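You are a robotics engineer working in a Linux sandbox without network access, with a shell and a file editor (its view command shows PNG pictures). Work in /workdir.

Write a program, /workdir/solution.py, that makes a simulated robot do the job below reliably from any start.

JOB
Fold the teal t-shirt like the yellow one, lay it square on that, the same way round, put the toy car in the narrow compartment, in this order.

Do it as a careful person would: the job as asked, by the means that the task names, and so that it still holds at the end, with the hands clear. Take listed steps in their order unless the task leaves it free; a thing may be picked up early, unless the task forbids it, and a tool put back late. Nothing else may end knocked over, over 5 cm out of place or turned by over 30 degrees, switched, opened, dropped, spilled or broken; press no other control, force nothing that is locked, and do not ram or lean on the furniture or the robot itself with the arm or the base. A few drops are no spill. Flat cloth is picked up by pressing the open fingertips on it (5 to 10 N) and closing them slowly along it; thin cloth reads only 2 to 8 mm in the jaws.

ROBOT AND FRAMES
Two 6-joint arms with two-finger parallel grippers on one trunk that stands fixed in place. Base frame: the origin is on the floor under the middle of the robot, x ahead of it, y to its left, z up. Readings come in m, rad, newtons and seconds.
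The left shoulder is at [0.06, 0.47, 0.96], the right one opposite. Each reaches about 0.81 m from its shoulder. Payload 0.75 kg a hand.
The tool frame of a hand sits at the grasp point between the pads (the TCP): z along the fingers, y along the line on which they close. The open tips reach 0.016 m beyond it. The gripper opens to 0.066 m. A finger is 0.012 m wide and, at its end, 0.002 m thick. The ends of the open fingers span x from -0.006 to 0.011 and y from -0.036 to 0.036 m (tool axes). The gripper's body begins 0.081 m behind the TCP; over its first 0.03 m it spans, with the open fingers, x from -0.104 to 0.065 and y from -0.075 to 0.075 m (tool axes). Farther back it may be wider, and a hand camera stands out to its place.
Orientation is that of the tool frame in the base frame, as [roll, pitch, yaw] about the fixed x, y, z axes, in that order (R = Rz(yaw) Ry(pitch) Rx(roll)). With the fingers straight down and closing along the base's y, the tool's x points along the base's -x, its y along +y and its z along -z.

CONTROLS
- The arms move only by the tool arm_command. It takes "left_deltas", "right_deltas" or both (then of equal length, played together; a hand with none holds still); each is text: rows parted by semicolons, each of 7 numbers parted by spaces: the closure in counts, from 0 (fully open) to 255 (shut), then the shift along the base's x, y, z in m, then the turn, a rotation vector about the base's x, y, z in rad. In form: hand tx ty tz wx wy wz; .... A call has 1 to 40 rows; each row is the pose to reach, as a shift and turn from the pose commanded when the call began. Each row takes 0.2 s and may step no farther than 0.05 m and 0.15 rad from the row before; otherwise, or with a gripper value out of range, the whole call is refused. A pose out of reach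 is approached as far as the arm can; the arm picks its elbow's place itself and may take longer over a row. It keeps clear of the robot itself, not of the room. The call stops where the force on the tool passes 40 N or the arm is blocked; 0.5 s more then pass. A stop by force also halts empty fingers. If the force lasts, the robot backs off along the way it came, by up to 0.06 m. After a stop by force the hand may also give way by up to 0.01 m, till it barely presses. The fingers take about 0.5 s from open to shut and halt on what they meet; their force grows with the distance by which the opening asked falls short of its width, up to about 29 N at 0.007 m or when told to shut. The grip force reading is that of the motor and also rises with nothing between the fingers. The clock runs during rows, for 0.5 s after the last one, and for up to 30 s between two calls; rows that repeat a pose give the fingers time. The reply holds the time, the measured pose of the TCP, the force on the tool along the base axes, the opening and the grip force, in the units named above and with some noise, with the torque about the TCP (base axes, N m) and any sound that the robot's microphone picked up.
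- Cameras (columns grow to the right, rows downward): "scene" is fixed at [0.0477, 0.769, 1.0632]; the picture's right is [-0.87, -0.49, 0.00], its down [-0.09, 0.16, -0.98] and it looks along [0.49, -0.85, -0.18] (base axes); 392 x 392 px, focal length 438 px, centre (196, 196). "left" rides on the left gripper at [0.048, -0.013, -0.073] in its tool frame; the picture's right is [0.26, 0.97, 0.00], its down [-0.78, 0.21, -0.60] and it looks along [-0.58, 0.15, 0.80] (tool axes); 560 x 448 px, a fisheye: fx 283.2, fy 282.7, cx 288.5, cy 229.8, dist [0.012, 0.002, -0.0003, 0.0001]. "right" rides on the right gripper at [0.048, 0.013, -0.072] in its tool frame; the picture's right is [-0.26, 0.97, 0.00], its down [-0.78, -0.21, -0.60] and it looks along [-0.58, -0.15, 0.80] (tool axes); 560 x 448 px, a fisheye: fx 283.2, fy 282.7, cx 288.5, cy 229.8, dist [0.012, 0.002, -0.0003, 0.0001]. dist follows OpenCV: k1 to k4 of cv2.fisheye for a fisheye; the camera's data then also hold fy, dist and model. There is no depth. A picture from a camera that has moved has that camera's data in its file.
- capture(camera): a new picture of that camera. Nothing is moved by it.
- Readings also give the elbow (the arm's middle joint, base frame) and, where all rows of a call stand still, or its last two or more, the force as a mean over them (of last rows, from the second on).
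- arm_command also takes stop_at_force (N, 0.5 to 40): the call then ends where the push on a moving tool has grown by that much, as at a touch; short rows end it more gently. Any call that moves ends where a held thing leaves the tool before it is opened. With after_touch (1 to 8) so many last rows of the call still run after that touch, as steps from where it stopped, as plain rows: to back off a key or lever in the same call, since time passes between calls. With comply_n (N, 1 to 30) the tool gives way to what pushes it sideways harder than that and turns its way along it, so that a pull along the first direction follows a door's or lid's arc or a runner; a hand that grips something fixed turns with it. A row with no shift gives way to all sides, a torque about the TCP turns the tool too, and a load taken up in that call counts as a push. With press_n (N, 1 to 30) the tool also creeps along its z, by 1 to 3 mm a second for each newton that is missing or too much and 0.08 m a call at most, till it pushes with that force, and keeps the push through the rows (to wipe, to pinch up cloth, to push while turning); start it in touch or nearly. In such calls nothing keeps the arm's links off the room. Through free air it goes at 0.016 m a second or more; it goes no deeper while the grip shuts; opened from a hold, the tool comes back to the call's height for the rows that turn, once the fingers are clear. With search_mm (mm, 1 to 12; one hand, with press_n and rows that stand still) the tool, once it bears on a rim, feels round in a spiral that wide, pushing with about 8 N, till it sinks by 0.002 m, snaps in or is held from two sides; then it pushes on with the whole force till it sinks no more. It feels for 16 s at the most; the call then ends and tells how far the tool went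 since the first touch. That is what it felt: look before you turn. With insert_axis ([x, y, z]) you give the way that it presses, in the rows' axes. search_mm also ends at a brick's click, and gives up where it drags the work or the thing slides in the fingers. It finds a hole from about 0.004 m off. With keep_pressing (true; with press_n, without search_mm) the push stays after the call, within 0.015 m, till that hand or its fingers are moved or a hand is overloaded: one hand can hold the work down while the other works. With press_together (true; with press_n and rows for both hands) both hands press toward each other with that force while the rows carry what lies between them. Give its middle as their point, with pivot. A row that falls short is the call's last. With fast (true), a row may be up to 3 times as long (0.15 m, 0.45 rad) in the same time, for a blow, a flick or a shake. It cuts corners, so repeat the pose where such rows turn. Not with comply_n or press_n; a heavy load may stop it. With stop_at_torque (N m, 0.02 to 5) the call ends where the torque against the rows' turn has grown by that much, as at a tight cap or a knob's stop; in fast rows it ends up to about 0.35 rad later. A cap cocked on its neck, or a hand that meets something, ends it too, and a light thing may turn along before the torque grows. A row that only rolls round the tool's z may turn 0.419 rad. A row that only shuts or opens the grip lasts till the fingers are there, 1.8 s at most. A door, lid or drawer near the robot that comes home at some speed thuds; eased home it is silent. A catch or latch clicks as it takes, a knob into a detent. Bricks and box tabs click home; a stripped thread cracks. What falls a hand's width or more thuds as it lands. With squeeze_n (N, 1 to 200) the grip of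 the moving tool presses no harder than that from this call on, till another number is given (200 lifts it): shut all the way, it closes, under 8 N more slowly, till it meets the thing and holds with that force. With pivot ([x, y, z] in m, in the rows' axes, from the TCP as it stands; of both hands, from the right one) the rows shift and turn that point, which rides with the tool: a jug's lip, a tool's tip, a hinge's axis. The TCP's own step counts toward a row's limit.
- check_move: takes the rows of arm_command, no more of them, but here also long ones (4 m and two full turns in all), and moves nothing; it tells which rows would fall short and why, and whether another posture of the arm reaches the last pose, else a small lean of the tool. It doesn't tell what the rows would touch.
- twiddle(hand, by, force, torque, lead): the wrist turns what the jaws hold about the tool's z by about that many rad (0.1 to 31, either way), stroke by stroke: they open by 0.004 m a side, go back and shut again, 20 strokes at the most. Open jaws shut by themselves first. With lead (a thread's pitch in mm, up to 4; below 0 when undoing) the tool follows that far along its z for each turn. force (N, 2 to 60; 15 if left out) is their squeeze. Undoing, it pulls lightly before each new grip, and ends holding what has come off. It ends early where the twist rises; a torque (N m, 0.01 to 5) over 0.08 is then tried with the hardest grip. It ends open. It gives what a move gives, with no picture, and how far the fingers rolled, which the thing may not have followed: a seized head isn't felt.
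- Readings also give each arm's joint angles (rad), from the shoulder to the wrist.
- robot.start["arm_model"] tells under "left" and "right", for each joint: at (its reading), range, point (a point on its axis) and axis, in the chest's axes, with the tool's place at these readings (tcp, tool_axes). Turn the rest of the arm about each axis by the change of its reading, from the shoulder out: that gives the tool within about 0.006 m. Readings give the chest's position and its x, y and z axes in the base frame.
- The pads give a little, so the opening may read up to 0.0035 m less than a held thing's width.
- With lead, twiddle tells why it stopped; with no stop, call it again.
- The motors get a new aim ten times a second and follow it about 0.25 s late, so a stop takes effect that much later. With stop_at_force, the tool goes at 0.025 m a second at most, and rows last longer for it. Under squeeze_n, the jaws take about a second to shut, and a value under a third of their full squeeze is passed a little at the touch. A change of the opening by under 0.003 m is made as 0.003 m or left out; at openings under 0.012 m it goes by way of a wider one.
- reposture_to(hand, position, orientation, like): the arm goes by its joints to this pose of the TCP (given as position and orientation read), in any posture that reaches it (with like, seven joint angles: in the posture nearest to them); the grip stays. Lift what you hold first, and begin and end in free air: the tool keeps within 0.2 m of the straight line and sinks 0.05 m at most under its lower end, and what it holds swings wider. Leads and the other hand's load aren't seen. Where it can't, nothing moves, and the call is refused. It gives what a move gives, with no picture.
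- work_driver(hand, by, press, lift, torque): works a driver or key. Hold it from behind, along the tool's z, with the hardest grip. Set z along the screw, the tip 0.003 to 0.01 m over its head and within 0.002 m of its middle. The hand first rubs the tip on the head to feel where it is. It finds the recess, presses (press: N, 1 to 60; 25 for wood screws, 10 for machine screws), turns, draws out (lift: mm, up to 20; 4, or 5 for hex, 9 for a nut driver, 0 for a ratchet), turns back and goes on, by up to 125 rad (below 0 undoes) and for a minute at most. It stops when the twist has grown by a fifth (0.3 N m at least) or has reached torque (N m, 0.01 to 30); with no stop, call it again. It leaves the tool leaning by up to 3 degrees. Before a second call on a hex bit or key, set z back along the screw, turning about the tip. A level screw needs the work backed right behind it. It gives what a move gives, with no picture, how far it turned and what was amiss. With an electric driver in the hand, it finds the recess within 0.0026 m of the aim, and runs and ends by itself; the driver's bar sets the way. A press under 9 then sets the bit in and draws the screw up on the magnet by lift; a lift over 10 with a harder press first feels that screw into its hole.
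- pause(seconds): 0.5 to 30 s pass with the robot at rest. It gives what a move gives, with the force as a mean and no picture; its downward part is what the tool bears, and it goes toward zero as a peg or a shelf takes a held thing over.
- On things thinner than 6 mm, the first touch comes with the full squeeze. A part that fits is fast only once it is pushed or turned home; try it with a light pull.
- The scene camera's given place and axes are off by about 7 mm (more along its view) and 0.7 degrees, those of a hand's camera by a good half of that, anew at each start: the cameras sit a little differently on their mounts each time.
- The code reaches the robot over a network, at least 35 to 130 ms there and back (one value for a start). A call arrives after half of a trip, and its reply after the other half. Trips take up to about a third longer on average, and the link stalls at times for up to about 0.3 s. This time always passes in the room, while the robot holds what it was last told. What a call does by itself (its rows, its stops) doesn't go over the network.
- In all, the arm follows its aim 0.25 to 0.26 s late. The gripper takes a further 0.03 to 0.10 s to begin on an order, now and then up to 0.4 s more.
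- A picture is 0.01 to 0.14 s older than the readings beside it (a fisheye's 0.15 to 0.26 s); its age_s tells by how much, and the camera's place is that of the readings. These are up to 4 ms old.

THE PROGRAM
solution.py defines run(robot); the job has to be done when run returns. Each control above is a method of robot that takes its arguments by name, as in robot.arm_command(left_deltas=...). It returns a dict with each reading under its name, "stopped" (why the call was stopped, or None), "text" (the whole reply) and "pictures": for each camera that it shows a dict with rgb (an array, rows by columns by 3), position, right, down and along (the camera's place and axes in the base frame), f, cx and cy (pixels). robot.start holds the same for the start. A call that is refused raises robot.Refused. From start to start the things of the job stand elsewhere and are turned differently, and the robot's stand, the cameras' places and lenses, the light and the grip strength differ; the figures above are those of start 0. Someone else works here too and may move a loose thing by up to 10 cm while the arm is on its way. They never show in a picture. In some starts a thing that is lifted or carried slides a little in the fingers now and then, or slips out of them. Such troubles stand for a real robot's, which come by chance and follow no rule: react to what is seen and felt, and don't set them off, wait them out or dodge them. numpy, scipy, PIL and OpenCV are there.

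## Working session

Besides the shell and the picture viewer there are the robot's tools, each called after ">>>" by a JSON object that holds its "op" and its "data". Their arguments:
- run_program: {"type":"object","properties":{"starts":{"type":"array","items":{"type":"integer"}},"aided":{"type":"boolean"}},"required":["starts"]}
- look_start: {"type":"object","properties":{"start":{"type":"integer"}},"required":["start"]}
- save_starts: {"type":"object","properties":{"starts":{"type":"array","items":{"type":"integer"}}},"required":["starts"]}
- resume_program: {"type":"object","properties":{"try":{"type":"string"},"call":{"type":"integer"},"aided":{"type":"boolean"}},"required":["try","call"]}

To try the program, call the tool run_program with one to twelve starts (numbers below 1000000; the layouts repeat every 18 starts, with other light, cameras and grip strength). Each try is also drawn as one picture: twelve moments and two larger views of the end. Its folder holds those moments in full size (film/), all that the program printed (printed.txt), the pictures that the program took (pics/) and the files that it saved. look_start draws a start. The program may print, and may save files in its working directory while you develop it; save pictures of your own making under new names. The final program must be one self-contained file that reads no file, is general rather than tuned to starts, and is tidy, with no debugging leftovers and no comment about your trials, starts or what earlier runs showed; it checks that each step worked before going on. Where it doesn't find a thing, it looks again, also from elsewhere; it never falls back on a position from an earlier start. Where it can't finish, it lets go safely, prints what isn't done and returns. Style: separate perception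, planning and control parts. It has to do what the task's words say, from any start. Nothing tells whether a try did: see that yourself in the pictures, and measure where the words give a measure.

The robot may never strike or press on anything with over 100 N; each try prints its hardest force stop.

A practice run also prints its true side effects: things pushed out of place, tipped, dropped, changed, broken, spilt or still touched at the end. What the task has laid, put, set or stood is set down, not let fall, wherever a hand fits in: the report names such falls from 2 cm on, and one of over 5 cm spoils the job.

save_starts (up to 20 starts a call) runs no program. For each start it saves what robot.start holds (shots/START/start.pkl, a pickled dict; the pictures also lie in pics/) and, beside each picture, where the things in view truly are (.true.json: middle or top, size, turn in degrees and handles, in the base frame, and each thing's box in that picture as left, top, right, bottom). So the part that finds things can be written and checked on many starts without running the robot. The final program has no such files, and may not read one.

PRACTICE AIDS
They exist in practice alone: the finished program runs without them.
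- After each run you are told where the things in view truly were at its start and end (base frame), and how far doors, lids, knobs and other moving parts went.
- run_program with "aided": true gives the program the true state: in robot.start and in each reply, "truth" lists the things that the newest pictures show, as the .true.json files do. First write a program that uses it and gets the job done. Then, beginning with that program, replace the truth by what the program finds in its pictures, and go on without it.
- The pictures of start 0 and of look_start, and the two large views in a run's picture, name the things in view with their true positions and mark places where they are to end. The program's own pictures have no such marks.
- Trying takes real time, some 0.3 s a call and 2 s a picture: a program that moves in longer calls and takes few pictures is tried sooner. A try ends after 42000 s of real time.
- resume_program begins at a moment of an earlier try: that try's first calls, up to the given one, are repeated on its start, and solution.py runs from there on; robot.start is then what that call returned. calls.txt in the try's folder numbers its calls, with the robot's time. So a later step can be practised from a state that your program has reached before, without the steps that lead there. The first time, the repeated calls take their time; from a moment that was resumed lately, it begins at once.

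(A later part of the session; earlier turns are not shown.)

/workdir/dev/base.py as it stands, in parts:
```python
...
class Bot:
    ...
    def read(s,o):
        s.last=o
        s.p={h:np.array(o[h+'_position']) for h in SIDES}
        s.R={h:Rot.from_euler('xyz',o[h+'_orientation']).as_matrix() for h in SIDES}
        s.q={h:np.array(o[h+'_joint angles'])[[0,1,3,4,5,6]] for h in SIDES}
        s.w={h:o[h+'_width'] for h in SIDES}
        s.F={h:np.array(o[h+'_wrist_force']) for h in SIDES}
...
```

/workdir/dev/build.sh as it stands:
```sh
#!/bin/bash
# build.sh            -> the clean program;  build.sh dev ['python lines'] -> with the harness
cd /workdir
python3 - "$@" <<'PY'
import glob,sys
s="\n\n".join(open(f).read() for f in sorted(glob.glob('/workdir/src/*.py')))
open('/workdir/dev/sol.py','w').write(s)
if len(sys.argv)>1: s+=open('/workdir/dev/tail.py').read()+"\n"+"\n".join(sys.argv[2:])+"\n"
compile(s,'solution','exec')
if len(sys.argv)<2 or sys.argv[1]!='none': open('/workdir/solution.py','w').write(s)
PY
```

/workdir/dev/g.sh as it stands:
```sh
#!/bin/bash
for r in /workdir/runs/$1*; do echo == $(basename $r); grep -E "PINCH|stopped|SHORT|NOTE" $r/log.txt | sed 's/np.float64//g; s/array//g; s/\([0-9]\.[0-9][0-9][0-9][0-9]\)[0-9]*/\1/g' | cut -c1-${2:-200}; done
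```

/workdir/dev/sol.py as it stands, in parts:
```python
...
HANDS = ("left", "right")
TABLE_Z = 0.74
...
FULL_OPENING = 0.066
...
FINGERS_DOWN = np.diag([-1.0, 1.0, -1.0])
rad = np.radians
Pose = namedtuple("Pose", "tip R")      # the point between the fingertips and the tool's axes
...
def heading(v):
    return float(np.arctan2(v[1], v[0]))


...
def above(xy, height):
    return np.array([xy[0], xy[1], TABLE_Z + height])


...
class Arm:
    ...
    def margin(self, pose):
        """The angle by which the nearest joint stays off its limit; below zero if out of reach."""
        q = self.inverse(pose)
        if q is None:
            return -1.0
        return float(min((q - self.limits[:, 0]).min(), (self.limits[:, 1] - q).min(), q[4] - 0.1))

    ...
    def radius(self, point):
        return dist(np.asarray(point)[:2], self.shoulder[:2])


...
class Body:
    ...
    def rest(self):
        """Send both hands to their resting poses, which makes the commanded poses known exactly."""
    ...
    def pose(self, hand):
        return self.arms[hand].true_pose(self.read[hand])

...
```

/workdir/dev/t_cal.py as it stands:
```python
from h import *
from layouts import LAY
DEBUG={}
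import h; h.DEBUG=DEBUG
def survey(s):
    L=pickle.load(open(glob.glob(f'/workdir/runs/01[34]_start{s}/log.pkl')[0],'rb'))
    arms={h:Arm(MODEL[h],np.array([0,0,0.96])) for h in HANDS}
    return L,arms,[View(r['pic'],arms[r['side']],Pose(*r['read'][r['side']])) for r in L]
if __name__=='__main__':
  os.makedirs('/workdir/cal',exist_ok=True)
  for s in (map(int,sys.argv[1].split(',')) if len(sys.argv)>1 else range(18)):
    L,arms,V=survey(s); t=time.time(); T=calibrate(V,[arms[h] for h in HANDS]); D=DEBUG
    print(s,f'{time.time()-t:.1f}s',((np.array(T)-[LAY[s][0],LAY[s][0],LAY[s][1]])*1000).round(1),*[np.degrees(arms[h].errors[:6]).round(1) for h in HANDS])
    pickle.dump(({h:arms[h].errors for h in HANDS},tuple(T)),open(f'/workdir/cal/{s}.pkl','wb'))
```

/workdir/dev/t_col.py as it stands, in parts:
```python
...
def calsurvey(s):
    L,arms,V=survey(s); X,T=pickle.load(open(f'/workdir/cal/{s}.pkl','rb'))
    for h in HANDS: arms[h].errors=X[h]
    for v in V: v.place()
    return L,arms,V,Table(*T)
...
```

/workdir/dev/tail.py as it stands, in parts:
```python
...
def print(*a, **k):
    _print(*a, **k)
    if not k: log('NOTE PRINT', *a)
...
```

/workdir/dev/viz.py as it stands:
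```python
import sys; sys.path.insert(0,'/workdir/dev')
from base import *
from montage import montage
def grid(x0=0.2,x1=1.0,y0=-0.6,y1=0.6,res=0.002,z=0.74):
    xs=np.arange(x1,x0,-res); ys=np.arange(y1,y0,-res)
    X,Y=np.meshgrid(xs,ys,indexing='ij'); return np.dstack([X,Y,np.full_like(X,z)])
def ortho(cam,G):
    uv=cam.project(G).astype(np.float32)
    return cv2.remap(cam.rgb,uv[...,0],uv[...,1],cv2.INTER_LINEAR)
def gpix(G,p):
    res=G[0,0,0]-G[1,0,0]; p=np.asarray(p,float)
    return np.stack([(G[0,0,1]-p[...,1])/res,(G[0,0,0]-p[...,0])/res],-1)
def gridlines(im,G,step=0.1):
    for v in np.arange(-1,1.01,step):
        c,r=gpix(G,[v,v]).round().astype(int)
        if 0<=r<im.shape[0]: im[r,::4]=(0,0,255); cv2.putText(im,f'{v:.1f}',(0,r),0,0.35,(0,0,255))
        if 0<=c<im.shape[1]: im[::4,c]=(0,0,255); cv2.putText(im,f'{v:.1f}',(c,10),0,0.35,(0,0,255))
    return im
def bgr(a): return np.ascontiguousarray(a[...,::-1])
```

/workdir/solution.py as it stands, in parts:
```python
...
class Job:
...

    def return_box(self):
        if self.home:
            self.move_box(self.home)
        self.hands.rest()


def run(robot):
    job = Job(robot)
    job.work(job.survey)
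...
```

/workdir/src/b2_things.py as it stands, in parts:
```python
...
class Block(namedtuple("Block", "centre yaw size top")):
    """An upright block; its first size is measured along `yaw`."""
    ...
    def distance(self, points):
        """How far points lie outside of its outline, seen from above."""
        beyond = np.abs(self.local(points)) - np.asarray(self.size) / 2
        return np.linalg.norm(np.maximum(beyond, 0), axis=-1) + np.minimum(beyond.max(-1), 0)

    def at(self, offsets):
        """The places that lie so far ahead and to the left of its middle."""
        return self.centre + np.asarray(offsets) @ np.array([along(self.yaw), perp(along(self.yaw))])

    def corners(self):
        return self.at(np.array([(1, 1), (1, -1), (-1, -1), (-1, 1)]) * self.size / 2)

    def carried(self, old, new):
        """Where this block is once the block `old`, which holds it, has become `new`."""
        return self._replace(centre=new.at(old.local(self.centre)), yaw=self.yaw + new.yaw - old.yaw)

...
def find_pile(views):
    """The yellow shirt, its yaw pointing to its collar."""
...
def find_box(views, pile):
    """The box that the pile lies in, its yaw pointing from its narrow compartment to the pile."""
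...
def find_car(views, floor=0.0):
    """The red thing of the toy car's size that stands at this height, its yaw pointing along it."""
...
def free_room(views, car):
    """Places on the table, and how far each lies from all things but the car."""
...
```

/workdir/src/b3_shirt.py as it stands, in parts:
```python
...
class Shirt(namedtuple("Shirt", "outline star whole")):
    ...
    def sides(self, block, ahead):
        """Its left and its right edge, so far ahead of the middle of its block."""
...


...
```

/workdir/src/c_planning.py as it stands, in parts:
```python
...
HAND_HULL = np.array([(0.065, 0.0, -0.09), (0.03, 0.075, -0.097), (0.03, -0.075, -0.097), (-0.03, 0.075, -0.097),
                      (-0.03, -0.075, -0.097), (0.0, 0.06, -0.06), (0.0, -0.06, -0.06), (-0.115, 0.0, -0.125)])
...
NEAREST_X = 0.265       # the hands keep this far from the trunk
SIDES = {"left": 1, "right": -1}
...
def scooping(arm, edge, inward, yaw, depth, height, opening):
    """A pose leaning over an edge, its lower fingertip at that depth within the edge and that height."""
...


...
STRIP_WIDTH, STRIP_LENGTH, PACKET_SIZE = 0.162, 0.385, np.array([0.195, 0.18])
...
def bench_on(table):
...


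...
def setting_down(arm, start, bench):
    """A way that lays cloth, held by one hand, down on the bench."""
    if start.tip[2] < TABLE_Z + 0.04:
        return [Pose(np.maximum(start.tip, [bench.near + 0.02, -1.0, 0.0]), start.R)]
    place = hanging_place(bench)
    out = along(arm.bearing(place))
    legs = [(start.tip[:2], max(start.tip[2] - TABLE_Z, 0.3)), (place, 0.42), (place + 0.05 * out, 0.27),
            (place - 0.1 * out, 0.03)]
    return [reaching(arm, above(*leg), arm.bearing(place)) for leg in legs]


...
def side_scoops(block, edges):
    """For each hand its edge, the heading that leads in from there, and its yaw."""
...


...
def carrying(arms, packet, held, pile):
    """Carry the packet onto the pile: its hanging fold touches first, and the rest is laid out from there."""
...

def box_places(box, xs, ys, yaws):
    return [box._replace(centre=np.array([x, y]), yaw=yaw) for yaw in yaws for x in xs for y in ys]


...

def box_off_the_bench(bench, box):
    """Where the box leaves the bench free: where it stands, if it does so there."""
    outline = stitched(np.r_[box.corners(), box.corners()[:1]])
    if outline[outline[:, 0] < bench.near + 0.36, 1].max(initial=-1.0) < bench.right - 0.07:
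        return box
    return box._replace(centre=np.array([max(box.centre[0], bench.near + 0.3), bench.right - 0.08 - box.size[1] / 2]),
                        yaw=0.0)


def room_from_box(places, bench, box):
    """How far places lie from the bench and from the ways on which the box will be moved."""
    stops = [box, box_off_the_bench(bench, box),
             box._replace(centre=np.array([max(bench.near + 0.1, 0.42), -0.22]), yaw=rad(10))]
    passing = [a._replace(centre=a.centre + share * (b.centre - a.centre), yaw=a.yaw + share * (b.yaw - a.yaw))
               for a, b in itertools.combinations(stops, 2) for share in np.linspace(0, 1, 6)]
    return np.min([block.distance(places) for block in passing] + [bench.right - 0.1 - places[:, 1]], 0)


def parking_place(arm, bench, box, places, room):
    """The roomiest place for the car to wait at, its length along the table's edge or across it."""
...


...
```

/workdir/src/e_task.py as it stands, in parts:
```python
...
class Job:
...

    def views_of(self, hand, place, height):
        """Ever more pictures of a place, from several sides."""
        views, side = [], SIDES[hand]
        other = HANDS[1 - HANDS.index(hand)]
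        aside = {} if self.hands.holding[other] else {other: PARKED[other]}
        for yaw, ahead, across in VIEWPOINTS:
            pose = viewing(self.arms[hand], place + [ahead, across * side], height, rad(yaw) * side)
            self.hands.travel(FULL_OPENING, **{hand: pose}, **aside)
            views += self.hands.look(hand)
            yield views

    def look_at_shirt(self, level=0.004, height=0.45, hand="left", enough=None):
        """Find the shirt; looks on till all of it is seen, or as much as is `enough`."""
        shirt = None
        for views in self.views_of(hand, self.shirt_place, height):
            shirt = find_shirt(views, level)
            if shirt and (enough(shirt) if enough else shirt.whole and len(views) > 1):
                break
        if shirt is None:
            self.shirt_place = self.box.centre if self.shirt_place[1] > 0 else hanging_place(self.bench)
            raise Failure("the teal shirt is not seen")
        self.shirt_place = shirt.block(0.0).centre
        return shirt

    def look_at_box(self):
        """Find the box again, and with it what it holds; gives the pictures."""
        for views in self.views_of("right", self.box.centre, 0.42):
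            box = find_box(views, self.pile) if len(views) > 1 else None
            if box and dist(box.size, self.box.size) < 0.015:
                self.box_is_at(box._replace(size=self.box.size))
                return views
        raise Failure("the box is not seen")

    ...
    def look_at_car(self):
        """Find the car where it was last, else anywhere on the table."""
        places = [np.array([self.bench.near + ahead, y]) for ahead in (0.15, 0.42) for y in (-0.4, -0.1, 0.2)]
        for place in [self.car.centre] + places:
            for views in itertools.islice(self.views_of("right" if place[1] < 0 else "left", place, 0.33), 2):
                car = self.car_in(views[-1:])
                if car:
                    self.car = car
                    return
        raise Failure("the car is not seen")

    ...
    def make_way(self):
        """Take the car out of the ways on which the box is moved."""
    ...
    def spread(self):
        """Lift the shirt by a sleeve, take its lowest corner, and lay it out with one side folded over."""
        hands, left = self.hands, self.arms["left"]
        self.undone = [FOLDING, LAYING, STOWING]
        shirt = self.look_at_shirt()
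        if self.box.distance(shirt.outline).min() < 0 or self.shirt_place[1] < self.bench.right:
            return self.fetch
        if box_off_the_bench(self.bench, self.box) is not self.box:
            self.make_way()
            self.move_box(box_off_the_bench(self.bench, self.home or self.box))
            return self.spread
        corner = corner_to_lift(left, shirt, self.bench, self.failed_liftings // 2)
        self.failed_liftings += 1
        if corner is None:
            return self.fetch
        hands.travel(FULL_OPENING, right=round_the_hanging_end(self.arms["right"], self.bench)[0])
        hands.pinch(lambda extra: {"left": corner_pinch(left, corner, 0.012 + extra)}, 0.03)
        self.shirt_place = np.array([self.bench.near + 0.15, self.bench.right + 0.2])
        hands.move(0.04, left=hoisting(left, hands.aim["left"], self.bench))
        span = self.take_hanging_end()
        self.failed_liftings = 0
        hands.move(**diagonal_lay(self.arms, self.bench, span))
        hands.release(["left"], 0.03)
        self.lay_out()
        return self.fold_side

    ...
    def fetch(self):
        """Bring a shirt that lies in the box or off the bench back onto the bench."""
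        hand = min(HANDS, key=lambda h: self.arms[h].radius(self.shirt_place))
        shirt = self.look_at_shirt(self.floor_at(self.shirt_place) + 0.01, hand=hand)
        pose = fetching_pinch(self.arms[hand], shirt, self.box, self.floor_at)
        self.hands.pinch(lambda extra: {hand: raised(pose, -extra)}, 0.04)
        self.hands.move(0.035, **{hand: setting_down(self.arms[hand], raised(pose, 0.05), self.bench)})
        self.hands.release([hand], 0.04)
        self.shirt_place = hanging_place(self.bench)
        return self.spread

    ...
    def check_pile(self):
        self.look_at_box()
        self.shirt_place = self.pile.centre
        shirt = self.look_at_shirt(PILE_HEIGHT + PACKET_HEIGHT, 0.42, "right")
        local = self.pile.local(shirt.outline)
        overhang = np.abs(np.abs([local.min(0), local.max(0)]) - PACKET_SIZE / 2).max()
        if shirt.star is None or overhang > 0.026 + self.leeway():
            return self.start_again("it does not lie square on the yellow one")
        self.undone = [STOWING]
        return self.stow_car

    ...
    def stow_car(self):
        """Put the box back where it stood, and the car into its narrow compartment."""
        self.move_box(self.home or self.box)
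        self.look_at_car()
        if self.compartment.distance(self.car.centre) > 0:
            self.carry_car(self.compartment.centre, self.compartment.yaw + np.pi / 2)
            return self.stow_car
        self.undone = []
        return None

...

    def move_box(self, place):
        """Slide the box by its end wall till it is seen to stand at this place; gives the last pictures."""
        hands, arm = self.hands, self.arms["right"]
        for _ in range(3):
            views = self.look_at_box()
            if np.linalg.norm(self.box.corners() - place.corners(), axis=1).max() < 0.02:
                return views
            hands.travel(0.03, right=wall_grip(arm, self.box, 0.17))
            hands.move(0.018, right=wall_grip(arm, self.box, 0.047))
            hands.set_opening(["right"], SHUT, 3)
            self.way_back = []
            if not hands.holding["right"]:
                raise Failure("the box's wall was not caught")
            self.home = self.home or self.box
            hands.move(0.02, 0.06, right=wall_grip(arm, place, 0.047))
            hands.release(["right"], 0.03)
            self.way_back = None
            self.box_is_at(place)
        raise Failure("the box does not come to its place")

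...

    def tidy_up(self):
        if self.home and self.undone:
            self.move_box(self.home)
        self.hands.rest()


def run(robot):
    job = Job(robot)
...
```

View /workdir/dev/t.png

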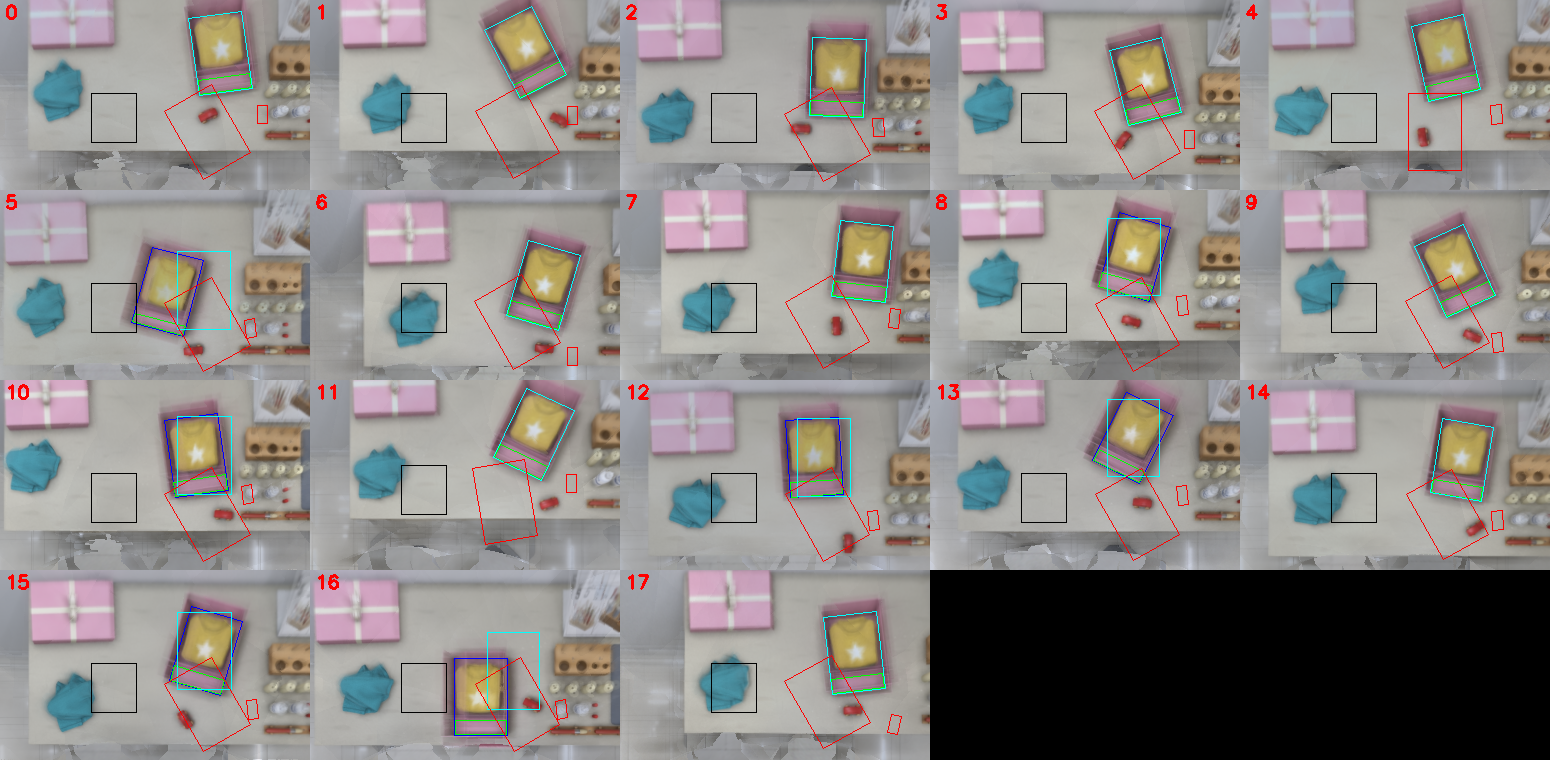

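```bash
cd /workdir/dev; cat > t_z.py <<'E'
from t_col import *
for s in (10,5,11):
    L,arms,V,T=calsurvey(s)
    bench=bench_on(T); pile=find_pile(V); car=find_car(V); box=find_box(V,pile)
    places,room=free_room(V,car); park=parking_place(arms['right'],bench,box,places,room)
    packet=Block(np.array([max(bench.near-0.085,NEAREST_X)+0.2,0.125]),0.0,PACKET_SIZE,0.77); edges=packet.at([(0.035,0.09),(0.035,-0.09)])
    edge, inward, yaw = side_scoops(packet, edges)["right"]
    poses = [scooping(arms["right"], edge, inward, yaw, depth, 0.0, FULL_OPENING) for depth in (-0.016, 0.02)]
    hand = np.concatenate([pose.tip + HAND_HULL @ pose.R.T for pose in poses]); 
    if s==10: print(hand.round(3))
    hand = hand[hand[:, 2] < box.top + 0.01]
    for x,y,a in ((0.40,-0.25,30),(0.41,-0.24,20),(0.40,-0.23,15),(0.40,-0.22,10),(0.41,-0.2,0),(0.41,-0.21,0),(0.45,-0.2,10),(0.45,-0.19,0),(0.45,-0.23,20)):
        place=box._replace(centre=np.array([x,y]),yaw=rad(a)); sides = pile.carried(box, place).at([(0.045, 0.075), (0.045, -0.075)])
        print(s,x,y,a,np.round([0.73-arms['left'].radius(sides[0]),place.distance(hand).min() - 0.008, packet.distance(place.corners()).min() - 0.02, place.at((-box.size[0] / 2, 0))[0] - NEAREST_X + 0.015, place.centre[0] - bench.near - 0.06, place.distance(park)],3))
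E
python3 t_z.py
```

```text
[[ 0.418 -0.017  0.813]
 [ 0.445  0.028  0.877]
 [ 0.457 -0.077  0.771]
 [ 0.504  0.024  0.888]
 [ 0.515 -0.081  0.782]
 [ 0.482  0.042  0.847]
 [ 0.491 -0.042  0.762]
 [ 0.588 -0.055  0.869]
 [ 0.418  0.019  0.813]
 [ 0.445  0.064  0.877]
 [ 0.457 -0.041  0.771]
 [ 0.504  0.06   0.888]
 [ 0.515 -0.045  0.782]
 [ 0.482  0.078  0.847]
 [ 0.491 -0.006  0.762]
 [ 0.588 -0.019  0.869]]
10 0.4 -0.25 30 [0.008 0.005 0.094 0.016 0.006 0.07 ]
10 0.41 -0.24 20 [-0.003 -0.003  0.1    0.014  0.016  0.076]
10 0.4 -0.23 15 [ 0.004 -0.003  0.1    0.     0.006  0.086]
10 0.4 -0.22 10 [ 0.004  0.     0.102 -0.003  0.006  0.093]
10 0.41 -0.2 0 [-0.002  0.002  0.107  0.005  0.016  0.102]
10 0.41 -0.21 0 [-0.01   0.012  0.117  0.005  0.016  0.092]
10 0.45 -0.2 10 [-0.009 -0.011  0.084  0.047  0.056  0.104]
10 0.45 -0.19 0 [-0.018 -0.008  0.104  0.045  0.056  0.112]
10 0.45 -0.23 20 [-0.017  0.001  0.09   0.054  0.056  0.071]
5 0.4 -0.25 30 [0.004 0.007 0.095 0.015 0.105 0.035]
5 0.41 -0.24 20 [-0.008 -0.002  0.102  0.013  0.115  0.056]
5 0.4 -0.23 15 [-0.002 -0.001  0.102 -0.001  0.105  0.075]
5 0.4 -0.22 10 [-0.002  0.002  0.103 -0.004  0.105  0.09 ]
5 0.41 -0.2 0 [-0.009  0.004  0.109  0.004  0.115  0.116]
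5 0.41 -0.21 0 [-0.017  0.014  0.119  0.004  0.115  0.106]
5 0.45 -0.2 10 [-0.015 -0.009  0.086  0.046  0.155  0.101]
5 0.45 -0.19 0 [-0.025 -0.006  0.106  0.044  0.155  0.126]
5 0.45 -0.23 20 [-0.022  0.003  0.092  0.053  0.155  0.051]
11 0.4 -0.25 30 [ 0.007  0.005  0.096  0.017 -0.043  0.143]
11 0.41 -0.24 20 [-0.003  0.004  0.103  0.015 -0.033  0.145]
11 0.4 -0.23 15 [ 0.003  0.002  0.103  0.001 -0.043  0.154]
11 0.4 -0.22 10 [ 0.003  0.002  0.104 -0.002 -0.043  0.158]
11 0.41 -0.2 0 [-0.002  0.007  0.109  0.006 -0.033  0.16 ]
11 0.41 -0.21 0 [-0.011  0.017  0.119  0.006 -0.033  0.15 ]
11 0.45 -0.2 10 [-0.009 -0.009  0.084  0.048  0.007  0.169]
11 0.45 -0.19 0 [-0.018 -0.003  0.099  0.046  0.007  0.17 ]
11 0.45 -0.23 20 [-0.017  0.001  0.093  0.055  0.007  0.141]
```

```bash
cd /workdir/dev; cat > t_z.py <<'E'
from t_col import *
for s in (10,):
    L,arms,V,T=calsurvey(s)
    bench=bench_on(T); pile=find_pile(V); box=find_box(V,pile); pile=pile._replace(centre=box.at((0.028,0)),yaw=box.yaw)
    packet=Block(np.array([max(bench.near-0.085,NEAREST_X)+0.2,0.125]),0.0,PACKET_SIZE,0.77); held={h:Pose(above(packet.at((0.037,0.062*k)),0.01),FINGERS_DOWN) for h,k in SIDES.items()}
    for x,y,a in ((0.40,-0.25,30),(0.41,-0.24,20),(0.40,-0.23,15),(0.405,-0.22,10),(0.41,-0.2,0),(0.41,-0.21,0),(0.45,-0.2,10),(0.45,-0.21,15),(0.45,-0.19,0),(0.45,-0.23,20),(0.45,-0.24,30)):
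        place=box._replace(centre=np.array([x,y]),yaw=rad(a)); P=pile.carried(box,place); W=carrying(arms,packet,held,P)
        print(x,y,a,*[(h,np.round([arms[h].margin(p) for p in W[h][3:]],2),'lean',np.degrees(np.arccos(-W[h][-1].R[2,2])).round(),'toward',(np.degrees(heading(W[h][-1].R[:,2]))-a).round()) for h in HANDS])
E
python3 t_z.py
```

```text
0.4 -0.25 30 ('left', array([0.18, 0.15, 0.13, 0.11, 0.11]), 'lean', np.float64(42.0), 'toward', np.float64(-86.0)) ('right', array([0.68, 0.77, 0.59, 0.47, 0.44]), 'lean', np.float64(40.0), 'toward', np.float64(90.0))
0.41 -0.24 20 ('left', array([0.17, 0.15, 0.12, 0.12, 0.1 ]), 'lean', np.float64(46.0), 'toward', np.float64(-78.0)) ('right', array([0.8 , 0.84, 0.64, 0.53, 0.49]), 'lean', np.float64(40.0), 'toward', np.float64(90.0))
0.4 -0.23 15 ('left', array([0.23, 0.24, 0.1 , 0.11, 0.1 ]), 'lean', np.float64(44.0), 'toward', np.float64(-82.0)) ('right', array([0.89, 0.91, 0.71, 0.6 , 0.56]), 'lean', np.float64(40.0), 'toward', np.float64(90.0))
0.405 -0.22 10 ('left', array([0.26, 0.24, 0.14, 0.11, 0.1 ]), 'lean', np.float64(46.0), 'toward', np.float64(-78.0)) ('right', array([0.97, 0.94, 0.74, 0.63, 0.59]), 'lean', np.float64(40.0), 'toward', np.float64(90.0))
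0.41 -0.2 0 ('left', array([0.22, 0.21, 0.11, 0.12, 0.1 ]), 'lean', np.float64(49.0), 'toward', np.float64(-70.0)) ('right', array([0.96, 0.87, 0.81, 0.7 , 0.66]), 'lean', np.float64(40.0), 'toward', np.float64(90.0))
0.41 -0.21 0 ('left', array([0.16, 0.12, 0.13, 0.11, 0.09]), 'lean', np.float64(49.0), 'toward', np.float64(-56.0)) ('right', array([0.98, 0.88, 0.82, 0.7 , 0.66]), 'lean', np.float64(40.0), 'toward', np.float64(90.0))
0.45 -0.2 10 ('left', array([0.19, 0.16, 0.11, 0.12, 0.1 ]), 'lean', np.float64(49.0), 'toward', np.float64(-64.0)) ('right', array([0.91, 0.81, 0.61, 0.5 , 0.46]), 'lean', np.float64(40.0), 'toward', np.float64(90.0))
0.45 -0.21 15 ('left', array([0.13, 0.15, 0.13, 0.12, 0.1 ]), 'lean', np.float64(49.0), 'toward', np.float64(-70.0)) ('right', array([0.85, 0.76, 0.56, 0.45, 0.41]), 'lean', np.float64(40.0), 'toward', np.float64(90.0))
0.45 -0.19 0 ('left', array([0.23, 0.14, 0.11, 0.08, 0.05]), 'lean', np.float64(49.0), 'toward', np.float64(-52.0)) ('right', array([0.99, 0.9 , 0.71, 0.59, 0.56]), 'lean', np.float64(40.0), 'toward', np.float64(90.0))
0.45 -0.23 20 ('left', array([0.17, 0.14, 0.11, 0.07, 0.04]), 'lean', np.float64(49.0), 'toward', np.float64(-72.0)) ('right', array([0.75, 0.72, 0.52, 0.4 , 0.37]), 'lean', np.float64(40.0), 'toward', np.float64(90.0))
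0.45 -0.24 30 ('left', array([0.01, 0.11, 0.1 , 0.07, 0.04]), 'lean', np.float64(49.0), 'toward', np.float64(-72.0)) ('right', array([0.6 , 0.62, 0.42, 0.29, 0.26]), 'lean', np.float64(40.0), 'toward', np.float64(90.0))
```

```bash
cd /workdir; cat > dev/ed.py <<'E'
def sub(f,a,b,n=1):
    s=open(f).read(); assert s.count(a)>=1,(f,a); open(f,'w').write(s.replace(a,b) if n==0 else s.replace(a,b,n))
def between(f,a,b,new):
    s=open(f).read(); i=s.index(a); j=s.index(b,i) if b else len(s); open(f,'w').write(s[:i]+new+s[j:])
A,B1,B2,B3,C,D,E=('/workdir/src/'+n+'.py' for n in ('a_geometry','b1_calibration','b2_things','b3_shirt','c_planning','d_control','e_task')); T='/workdir/dev/tail.py'
E
cd dev; python3 - <<'E'
from ed import *
between(C,'def box_places','def box_off_the_bench','''LAYING_YAW = rad(15)


def box_for_laying(arms, bench, box, pile, packet, edges):
    """Where the box must stand for both hands to reach the pile, with room to take up the packet."""
    edge, inward, yaw = side_scoops(packet, edges)["right"]
    poses = [scooping(arms["right"], edge, inward, yaw, depth, 0.0, FULL_OPENING) for depth in (-0.016, 0.02)]
    hand = np.concatenate([pose.tip + HAND_HULL @ pose.R.T for pose in poses])
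    hand = hand[hand[:, 2] < box.top + 0.01]

    def worth(place):
        left_side, end_wall = pile.carried(box, place).at((0.045, 0.075)), place.at((-box.size[0] / 2, 0))
        return min(0.73 - arms["left"].radius(left_side), place.distance(hand).min() - 0.008,
                   end_wall[0] - NEAREST_X + 0.015, 2 * (place.centre[0] - bench.near - 0.055))

    return max((box._replace(centre=np.array([x, y]), yaw=LAYING_YAW)
                for x in np.arange(0.38, 0.52, 0.005) for y in np.arange(-0.25, -0.17, 0.005)), key=worth)


''')
sub(C,'np.array([max(bench.near + 0.1, 0.42), -0.22]), yaw=rad(10))','np.array([max(bench.near + 0.06, 0.4), -0.23]), yaw=LAYING_YAW)')
sub(C,'''    legs = [(start.tip[:2], max(start.tip[2] - TABLE_Z, 0.3)), (place, 0.42), (place + 0.05 * out, 0.27),
            (place - 0.1 * out, 0.03)]''','''    legs = [((2 * start.tip[:2] + place) / 3, 0.38), (place, 0.42), (place + 0.05 * out, 0.27), (place - 0.1 * out, 0.03)]''')
sub(B2,'''    def carried(self''','''    def stands_as(self, other):
        return np.linalg.norm(self.corners() - other.corners(), axis=1).max() < 0.02

    def carried(self''')
sub(E,'''    def views_of(self, hand, place, height):
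        """Ever more pictures of a place, from several sides."""
        views, side = [], SIDES[hand]
        other = HANDS[1 - HANDS.index(hand)]
''','''    def views_of(self, place, height):
        """Ever more pictures of a place, from several sides."""
        hand, other = HANDS if place[1] > self.bench.right else HANDS[::-1]
        views, side = [], SIDES[hand]
''')
sub(E,'height=0.45, hand="left", enough','height=0.45, enough')
sub(E,'self.views_of(hand, self.shirt_place','self.views_of(self.shirt_place')
sub(E,'self.views_of("right", self.box','self.views_of(self.box')
sub(E,'self.views_of("right" if place[1] < 0 else "left", place','self.views_of(place')
sub(E,'+ 0.01, hand=hand)','+ 0.01)')
sub(E,'0.42, "right")','0.42)')
sub(E,'''        if box_off_the_bench(self.bench, self.box) is not self.box:
            self.make_way()
            self.move_box(box_off_the_bench(self.bench, self.home or self.box))
''','''        aside = box_off_the_bench(self.bench, self.home or self.box)
        if not self.box.stands_as(aside):
            self.make_way()
            self.move_box(aside)
''')
sub(E,'np.linalg.norm(self.box.corners() - place.corners(), axis=1).max() < 0.02','self.box.stands_as(place)')
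sub(E,'''        self.move_box(self.home or self.box)
        self.look_at_car()''','''        self.return_box()
        self.look_at_car()''')
between(E,'    def tidy_up','def run','''    def tidy_up(self):
        if self.home:
            self.return_box()
        self.hands.rest()


''')
sub(E,'''    def move_box(self, place):''','''    def return_box(self):
        if self.home:
            self.move_box(self.home)
        else:
            self.look_at_box()
        self.home = None

    def move_box(self, place):''')
E
python3 t_plan.py | cut -c1-200; cd ..; dev/build.sh dev "OPTS['stop']=lambda n,h: h.count('fold_side')>1 or h.count(n)>4 or len(h)>18" "OPTS['scene']={'fold_across':[2,6]}"
```

```text
0 2.2s bench [ 0.335 -0.05   0.472] car room [-0.097] park [ 0.48  -0.474] 0.067 [0.069] off False lay [ 0.4  -0.24] 15.0 comp [0.057 0.208] [0.457 0.388] z 0.771 m 0.29 lean 0.0 yaws [114.  -1.  98.]
1 2.3s bench [ 0.334 -0.05   0.467] car room [0.025] park [ 0.476 -0.49 ] 0.064 [0.075] off False lay [ 0.4  -0.24] 15.0 comp [0.057 0.203] [0.407 0.326] z 0.771 m 0.23 lean 0.0 yaws [ 60.  -3. 117.]
2 2.3s bench [ 0.284 -0.05   0.52 ] car room [-0.032] park [ 0.432 -0.454] 0.064 [0.063] off False lay [ 0.41 -0.23] 15.0 comp [0.056 0.21 ] [0.369 0.458] z 0.839 m 0.53 lean 0.0 yaws [91.  2. 88.]
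3 2.2s bench [ 0.236 -0.05   0.47 ] car room [-0.066] park [ 0.38  -0.466] 0.066 [0.066] off False lay [ 0.4  -0.24] 15.0 comp [0.06 0.21] [0.405 0.396] z 0.77 m 0.52 lean 0.0 yaws [144.   1. 105.]
4 2.1s bench [ 0.335 -0.05   0.469] car room [-0.029] park [ 0.48 -0.45] 0.073 [0.074] off False lay [ 0.4  -0.24] 15.0 comp [0.057 0.208] [0.421 0.44 ] z 0.771 m 0.29 lean 0.0 yaws [  9.   3. 103.]
5 2.2s bench [ 0.235 -0.05   0.571] car room [-0.046] park [ 0.384 -0.422] 0.068 [0.07] off True lay [ 0.4  -0.23] 15.0 comp [0.036 0.207] [0.351 0.439] z 0.77 m 0.4 lean 0.0 yaws [94.  8. 75.]
6 2.0s bench [ 0.232 -0.05   0.369] car room [-0.014] park [ 0.272 -0.478] 0.097 [0.093] off False lay [ 0.41 -0.23] 15.0 comp [0.059 0.208] [0.315 0.223] z 0.77 m 0.36 lean 0.0 yaws [84. -2. 74.]
7 2.0s bench [ 0.281 -0.05   0.417] car room [-0.092] park [ 0.424 -0.522] 0.064 [0.065] off False lay [ 0.4  -0.24] 15.0 comp [0.059 0.209] [0.386 0.325] z 0.769 m 0.57 lean 0.0 yaws [ 3. -8. 84.]
8 2.1s bench [ 0.335 -0.05   0.469] car room [-0.107] park [ 0.476 -0.434] 0.08 [0.083] off True lay [ 0.4  -0.23] 15.0 comp [0.057 0.208] [0.471 0.382] z 0.77 m 0.3 lean 0.0 yaws [74.  5. 74.]
9 1.9s bench [ 0.284 -0.05   0.418] car room [-0.029] park [ 0.428 -0.494] 0.078 [0.078] off False lay [ 0.4  -0.24] 15.0 comp [0.059 0.208] [0.445 0.325] z 0.77 m 0.52 lean 0.0 yaws [ 65.  -4. 114.]
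10 2.1s bench [ 0.334 -0.05   0.569] car room [-0.044] park [ 0.484 -0.41 ] 0.06 [0.06] off True lay [ 0.4  -0.24] 15.0 comp [0.059 0.21 ] [0.505 0.538] z 0.77 m 0.46 lean 0.0 yaws [84.  8. 98.]
11 2.1s bench [ 0.383 -0.05   0.423] car room [0.006] park [ 0.524 -0.47 ] 0.091 [0.093] off False lay [ 0.44 -0.21] 15.0 comp [0.056 0.206] [0.472 0.381] z 0.771 m 0.16 lean 0.0 yaws [106.   0.  65.]
12 2.0s bench [ 0.23 -0.05  0.47] car room [-0.018] park [ 0.376 -0.442] 0.081 [0.082] off True lay [ 0.4  -0.23] 15.0 comp [0.057 0.207] [0.381 0.381] z 0.771 m 0.44 lean 0.0 yaws [ 0.  5. 94.]
13 2.1s bench [ 0.332 -0.05   0.471] car room [-0.071] park [ 0.476 -0.434] 0.082 [0.085] off True lay [ 0.4  -0.23] 15.0 comp [0.048 0.203] [0.425 0.446] z 0.77 m 0.16 lean 6.0 yaws [84.  5. 63.]
14 2.0s bench [ 0.229 -0.05   0.469] car room [-0.008] park [ 0.376 -0.454] 0.073 [0.073] off False lay [ 0.4  -0.24] 15.0 comp [0.053 0.201] [0.377 0.361] z 0.77 m 0.49 lean 0.0 yaws [123.   3.  81.]
15 1.9s bench [ 0.237 -0.05   0.468] car room [-0.025] park [ 0.38  -0.438] 0.078 [0.079] off True lay [ 0.4  -0.24] 15.0 comp [0.059 0.209] [0.291 0.331] z 0.77 m 0.49 lean 0.0 yaws [33.  6. 73.]
16 2.1s bench [ 0.233 -0.05   0.568] car room [-0.037] park [ 0.38  -0.426] 0.068 [0.075] off True lay [ 0.41 -0.23] 15.0 comp [0.058 0.204] [0.376 0.447] z 0.77 m 0.53 lean 0.0 yaws [66.  8. 90.]
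17 2.0s bench [ 0.279 -0.067  0.323] car room [-0.037] park [ 0.32  -0.522] 0.108 [0.108] off False lay [ 0.4  -0.24] 15.0 comp [0.059 0.209] [0.379 0.225] z 0.77 m 0.43 lean 0.0 yaws [ 92. -11.  97.]
```

>>> {"op": "run_program", "data": {"starts": [11,16], "aided": true}}

```text
start 11: the program ran to its end; ended at 159 s after 94 calls; force stops 0; side effects: none; picture: runs/049_start11/film.png
truly, at the start (base frame, m): teal t-shirt middle [0.569, 0.298, 0.762], its own corners (two of the hem, then the upper outer ends) [[0.482, 0.307, 0.742], [0.547, 0.216, 0.741], [0.608, 0.219, 0.741], [0.482, 0.381, 0.741]], the middle of its top edge [0.628, 0.284, 0.742], 25% lying open; toy car middle [0.444, -0.375, 0.759], turned -73.0 degrees; narrow compartment top [0.612, -0.264, 0.77], turned -116.0 degrees
truly, at the end (base frame, m): teal t-shirt middle [0.515, 0.136, 0.747], its own corners (two of the hem, then the upper outer ends) [[0.618, -0.067, 0.742], [0.442, -0.052, 0.759], [0.524, 0.235, 0.751], [0.655, 0.227, 0.741]], the middle of its top edge [0.513, 0.299, 0.745], 73% lying open; toy car middle [0.444, -0.375, 0.759], turned -73.0 degrees; narrow compartment top [0.612, -0.264, 0.77], turned -116.0 degrees; small glue bottle middle [0.535, -0.57, 0.793], turned -90.0 degrees
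Trouble in fold_side: the cloth was not caught
halted

start 16: the program ran to its end; ended at 485 s after 310 calls; force stops 2, the hardest at 40 N; side effects: kit bottle was pushed out of place; picture: runs/049_start16/film.png
truly, at the start (base frame, m): teal t-shirt middle [0.464, 0.357, 0.762], its own corners (two of the hem, then the upper outer ends) [[0.38, 0.38, 0.742], [0.43, 0.28, 0.741], [0.49, 0.273, 0.741], [0.391, 0.453, 0.741]], the middle of its top edge [0.521, 0.334, 0.742], 26% lying open; toy car middle [0.401, -0.311, 0.759], turned 64.0 degrees; narrow compartment top [0.312, -0.104, 0.77], turned -90.0 degrees; pink gift box middle [0.434, -0.104, 0.774], turned -90.0 degrees; folded yellow t-shirt middle [0.467, -0.103, 0.774], turned -90.0 degrees; folded white t-shirt middle [0.467, -0.104, 0.754], turned -90.0 degrees; spare roller sleeve middle [0.463, -0.395, 0.77], turned 90.0 degrees; small glue bottle middle [0.385, -0.42, 0.793], turned -90.0 degrees; pink lid middle [0.765, 0.39, 0.765], turned 2.0 degrees
truly, at the end (base frame, m): teal t-shirt middle [0.456, 0.119, 0.756], its own corners (two of the hem, then the upper outer ends) [[0.521, 0.16, 0.747], [0.504, 0.11, 0.748], [0.458, 0.086, 0.752], [0.428, 0.13, 0.746]], the middle of its top edge [0.522, 0.117, 0.75], 28% lying open; toy car middle [0.387, -0.417, 0.759], turned 7.0 degrees; narrow compartment top [0.293, -0.252, 0.77], turned -75.0 degrees; folded yellow t-shirt middle [0.449, -0.216, 0.774], turned -78.0 degrees; pink gift box middle [0.41, -0.22, 0.774], turned -75.0 degrees; spare roller sleeve middle [0.463, -0.395, 0.77], turned 90.0 degrees; small glue bottle middle [0.354, -0.468, 0.793], turned -127.0 degrees; folded white t-shirt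 middle [0.449, -0.213, 0.754], turned -78.0 degrees; small glue bottle middle [0.385, -0.492, 0.793], turned -70.0 degrees; spare roller sleeve middle [0.463, -0.458, 0.77], turned 90.0 degrees; round paste brush middle [0.296, -0.454, 0.757], turned 0.0 degrees; spare roller sleeve middle [0.463, -0.521, 0.77], turned 90.0 degrees; red nozzle cap middle [0.355, -0.56, 0.751], turned 90.0 degrees; red nozzle cap middle [0.4, -0.56, 0.751], turned 90.0 degrees; spare roller sleeve middle [0.463, -0.584, 0.77], turned 90.0 degrees
Trouble in lay_on_pile: the box does not come to its place
Trouble in lay_on_pile: the box does not come to its place
Trouble in lay_on_pile: a hand has come down on something
Trouble in lay_on_pile: a hand has come down on something
halted
```

```bash
cd /workdir; dev/g.sh 049 200
```

```text
== 049_start11
NOTE STEP survey after call 0 t=0.0 real=0
NOTE calibrate [0.3821 1.0418 0.4223]
NOTE find_pile c=[ 0.738 -0.328] yaw=-26 size=[0.172 0.156]
NOTE find_car c=[ 0.442 -0.373] yaw=107 size=[0.074 0.041]
NOTE find_box c=[ 0.718 -0.315] yaw=-25 size=[0.306 0.211]
NOTE find_shirt n=16 shot=15 c=[0.565 0.296] yaw=12 size=[0.19  0.207] fill=0.74 star=None whole=True
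NOTE find_compartment c=[ 0.609 -0.263] yaw=-25 size=[0.057 0.205]
NOTE parking_place [ 0.524 -0.466]
NOTE STEP spread after call 34 t=32.3 real=72
NOTE find_shirt n=1 shot=16 c=[0.566 0.297] yaw=16 size=[0.191 0.217] fill=0.72 star=None whole=True
NOTE find_shirt n=2 shot=17 c=[0.566 0.296] yaw=16 size=[0.191 0.217] fill=0.71 star=None whole=True
NOTE fit_pattern [0.336 0.14 ] -34 fit=0.81
NOTE fit_pattern [0.698 0.543] 131 fit=0.83
NOTE corner_to_lift (([0.469, 0.38 ]), 78)
NOTE SHUT {'left': (0.0047, [0.478, 0.371, 0.74])}
NOTE hanging_ends ([[0.509, 0.051, 0.913], [0.523, 0.102, 0.921]], ([0.524, 0.12 , 1.337]))
NOTE SHUT {'right': (0.002, [0.518, 0.054, 0.9])}
NOTE find_shirt n=1 shot=20 c=[0.499 0.207] yaw=-6 size=[0.288 0.392] fill=0.61 star=[0.4619 0.2341] whole=False
NOTE fit_pattern [0.274 0.079] -51 fit=1.00
NOTE SHUT {'left': (0.0026, [0.599, 0.201, 0.744])}
NOTE STEP fold_side after call 66 t=117.8 real=530
NOTE find_shirt n=1 shot=21 c=[0.524 0.126] yaw=-7 size=[0.281 0.367] fill=0.83 star=None whole=False
NOTE find_shirt n=2 shot=22 c=[0.524 0.125] yaw=-7 size=[0.28  0.365] fill=0.84 star=None whole=True
NOTE fit_pattern [ 0.476 -0.056] 1 fit=0.91
NOTE folded_edge [98 95 99 99 98 97 95 92 90 86 83 80 77 75 73 70]
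NOTE SHUT {'left': (0.0043, [0.673, 0.218, 0.744]), 'right': (0.0, [0.594, -0.047, 0.743])}
NOTE SHUT {'right': (0.0, [0.597, -0.046, 0.743])}
NOTE SHUT {'right': (0.0, [0.593, -0.044, 0.743])}
NOTE PRINT Trouble in fold_side: the cloth was not caught
NOTE STEP fold_side after call 94 t=159.0 real=721
NOTE PRINT halted
== 049_start16
NOTE STEP survey after call 0 t=0.0 real=0
NOTE calibrate [0.233  0.8981 0.5682]
NOTE find_pile c=[ 0.458 -0.103] yaw=2 size=[0.18  0.154]
NOTE find_car c=[ 0.398 -0.31 ] yaw=64 size=[0.074 0.041]
NOTE find_box c=[ 0.431 -0.103] yaw=-0 size=[0.31 0.21]
NOTE find_shirt n=16 shot=15 c=[0.459 0.354] yaw=-3 size=[0.196 0.209] fill=0.71 star=None whole=True
NOTE find_compartment c=[ 0.308 -0.103] yaw=-0 size=[0.059 0.204]
NOTE parking_place [ 0.38  -0.418]
NOTE STEP spread after call 34 t=32.8 real=66
NOTE find_shirt n=1 shot=16 c=[0.461 0.349] yaw=6 size=[0.194 0.217] fill=0.72 star=None whole=True
NOTE find_shirt n=2 shot=17 c=[0.461 0.349] yaw=5 size=[0.193 0.216] fill=0.72 star=None whole=True
NOTE find_car c=[ 0.398 -0.31 ] yaw=65 size=[0.074 0.041]
NOTE find_car c=[ 0.396 -0.313] yaw=64 size=[0.074 0.041]
NOTE SHUT {'right': (0.027, [0.397, -0.313, 0.753])}
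NOTE find_car c=[ 0.381 -0.418] yaw=5 size=[0.074 0.041]
NOTE find_box c=[ 0.429 -0.102] yaw=-0 size=[0.307 0.212]
NOTE SHUT {'right': (0.0027, [0.273, -0.102, 0.784])}
NOTE find_box c=[ 0.53 -0.23] yaw=1 size=[0.308 0.213]
NOTE STEP spread after call 74 t=102.1 real=157
NOTE find_shirt n=1 shot=25 c=[0.461 0.35 ] yaw=6 size=[0.194 0.216] fill=0.72 star=None whole=True
NOTE find_shirt n=2 shot=26 c=[0.461 0.349] yaw=6 size=[0.194 0.216] fill=0.72 star=None whole=True
NOTE fit_pattern [0.21 0.23] -42 fit=0.78
NOTE fit_pattern [0.629 0.572] 122 fit=0.83
NOTE corner_to_lift (([0.377, 0.447]), 79)
NOTE SHUT {'left': (0.0048, [0.391, 0.434, 0.741])}
NOTE hanging_ends ([[0.421, 0.068, 0.928], [0.414, 0.127, 0.932]], ([0.418, 0.119, 1.336]))
NOTE SHUT {'right': (0.0015, [0.429, 0.071, 0.918])}
NOTE find_shirt n=1 shot=29 c=[0.409 0.215] yaw=1 size=[0.287 0.405] fill=0.64 star=[0.3912 0.2214] whole=False
NOTE fit_pattern [0.201 0.068] -51 fit=1.00
NOTE SHUT {'left': (0.0034, [0.523, 0.191, 0.74])}
NOTE STEP fold_side after call 106 t=169.3 real=584
NOTE find_shirt n=1 shot=30 c=[0.424 0.126] yaw=-5 size=[0.319 0.384] fill=0.74 star=None whole=False
NOTE find_shirt n=2 shot=31 c=[0.424 0.127] yaw=-5 size=[0.319 0.385] fill=0.74 star=None whole=True
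NOTE fit_pattern [ 0.363 -0.057] -0 fit=1.00
NOTE folded_edge [84 89 93 93 93 96 96 96 96 96 95 94 93 93 90 87]
NOTE SHUT {'left': (0.0035, [0.566, 0.223, 0.74]), 'right': (0.0025, [0.483, -0.054, 0.741])}
NOTE STEP fold_across after call 118 t=192.2 real=680
NOTE find_shirt n=1 shot=32 c=[0.355 0.123] yaw=-0 size=[0.162 0.385] fill=0.90 star=None whole=False
NOTE find_shirt n=2 shot=33 c=[0.355 0.124] yaw=-0 size=[0.162 0.384] fill=0.90 star=None whole=True
NOTE STEP fold_across after call 128 t=213.2 real=751
NOTE find_shirt n=1 shot=34 c=[0.446 0.128] yaw=-17 size=[0.386 0.163] fill=0.89 star=None whole=True
NOTE find_shirt n=2 shot=35 c=[0.446 0.128] yaw=-17 size=[0.385 0.162] fill=0.89 star=None whole=True
NOTE SCOOP {'left': (0.0038, [0.361, 0.215, 0.746]), 'right': (0.005, [0.328, 0.106, 0.744])}
NOTE STEP lay_on_pile after call 146 t=242.4 real=950
NOTE find_car c=[ 0.38  -0.418] yaw=-175 size=[0.074 0.041]
NOTE find_shirt n=1 shot=40 c=[0.46  0.115] yaw=4 size=[0.189 0.195] fill=0.86 star=[0.4425 0.1207] whole=True
NOTE find_shirt n=2 shot=41 c=[0.46  0.114] yaw=4 size=[0.189 0.194] fill=0.86 star=[0.4423 0.1203] whole=True
NOTE box_for_laying c=[ 0.4  -0.24] yaw=15 size=[0.31 0.21]
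NOTE find_box c=[ 0.53  -0.231] yaw=1 size=[0.308 0.213]
NOTE SHUT {'right': (0.0027, [0.374, -0.231, 0.786])}
NOTE find_box c=[ 0.397 -0.225] yaw=20 size=[0.308 0.213]
NOTE SHUT {'right': (0.0027, [0.25, -0.277, 0.786])}
NOTE find_box c=[ 0.394 -0.223] yaw=21 size=[0.309 0.213]
NOTE SHUT {'right': (0.0027, [0.249, -0.277, 0.786])}
NOTE PRINT Trouble in lay_on_pile: the box does not come to its place
NOTE STEP lay_on_pile after call 195 t=320.0 real=1061
NOTE find_car c=[ 0.38  -0.418] yaw=-175 size=[0.074 0.041]
NOTE find_shirt n=1 shot=49 c=[0.461 0.115] yaw=4 size=[0.19  0.195] fill=0.85 star=[0.4408 0.1227] whole=True
NOTE find_shirt n=2 shot=50 c=[0.462 0.115] yaw=4 size=[0.189 0.194] fill=0.85 star=[0.4406 0.1213] whole=True
NOTE box_for_laying c=[ 0.4  -0.24] yaw=15 size=[0.31 0.21]
NOTE find_box c=[ 0.392 -0.223] yaw=21 size=[0.309 0.213]
NOTE SHUT {'right': (0.0027, [0.247, -0.277, 0.786])}
NOTE find_box c=[ 0.392 -0.224] yaw=21 size=[0.309 0.213]
NOTE SHUT {'right': (0.0027, [0.247, -0.278, 0.787])}
NOTE find_box c=[ 0.395 -0.226] yaw=20 size=[0.309 0.214]
NOTE SHUT {'right': (0.0027, [0.246, -0.277, 0.787])}
NOTE PRINT Trouble in lay_on_pile: the box does not come to its place
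NOTE STEP lay_on_pile after call 244 t=391.2 real=1160
NOTE find_car c=[ 0.381 -0.417] yaw=-175 size=[0.074 0.041]
NOTE find_shirt n=1 shot=58 c=[0.462 0.114] yaw=2 size=[0.188 0.196] fill=0.85 star=[0.4405 0.1215] whole=True
NOTE find_shirt n=2 shot=59 c=[0.461 0.115] yaw=3 size=[0.188 0.195] fill=0.85 star=[0.4405 0.1212] whole=True
NOTE box_for_laying c=[ 0.4  -0.24] yaw=15 size=[0.31 0.21]
NOTE find_box c=[ 0.391 -0.224] yaw=20 size=[0.309 0.214]
NOTE SHUT {'right': (0.0027, [0.245, -0.278, 0.787])}
NOTE find_box c=[ 0.398 -0.23 ] yaw=17 size=[0.309 0.214]
NOTE find_pile c=[ 0.432 -0.226] yaw=15 size=[0.179 0.162]
NOTE find_compartment c=[ 0.281 -0.267] yaw=17 size=[0.06  0.204]
NOTE STOP 432.2 stopped in row 3 (right hand): the force on the tool passed its limit at 40 N (the readings are from after the stop); the commanded pose is now the measured one
NOTE SCOOP {'left': (0.0652, [0.492, 0.197, 0.76]), 'right': (0.0657, [0.51, 0.042, 0.801])}
NOTE PRINT Trouble in lay_on_pile: a hand has come down on something
NOTE STEP lay_on_pile after call 277 t=438.4 real=1253
NOTE find_car c=[ 0.381 -0.418] yaw=-175 size=[0.074 0.041]
NOTE find_shirt n=1 shot=65 c=[0.461 0.115] yaw=4 size=[0.189 0.197] fill=0.85 star=[0.441  0.1222] whole=True
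NOTE find_shirt n=2 shot=66 c=[0.462 0.115] yaw=3 size=[0.189 0.196] fill=0.85 star=[0.4406 0.1224] whole=True
NOTE box_for_laying c=[ 0.395 -0.23 ] yaw=15 size=[0.31 0.21]
NOTE find_box c=[ 0.408 -0.221] yaw=18 size=[0.309 0.214]
NOTE SHUT {'right': (0.0027, [0.259, -0.268, 0.786])}
NOTE find_box c=[ 0.396 -0.229] yaw=15 size=[0.308 0.213]
NOTE find_pile c=[ 0.431 -0.226] yaw=12 size=[0.179 0.163]
NOTE find_compartment c=[ 0.279 -0.261] yaw=15 size=[0.061 0.204]
NOTE STOP 479.2 stopped in row 3 (right hand): the force on the tool passed its limit at 40 N (the readings are from after the stop); the commanded pose is now the measured one
NOTE SCOOP {'left': (0.0652, [0.493, 0.198, 0.76]), 'right': (0.0657, [0.511, 0.04, 0.799])}
NOTE PRINT Trouble in lay_on_pile: a hand has come down on something
NOTE STEP lay_on_pile after call 310 t=485.4 real=1323
NOTE PRINT halted
```

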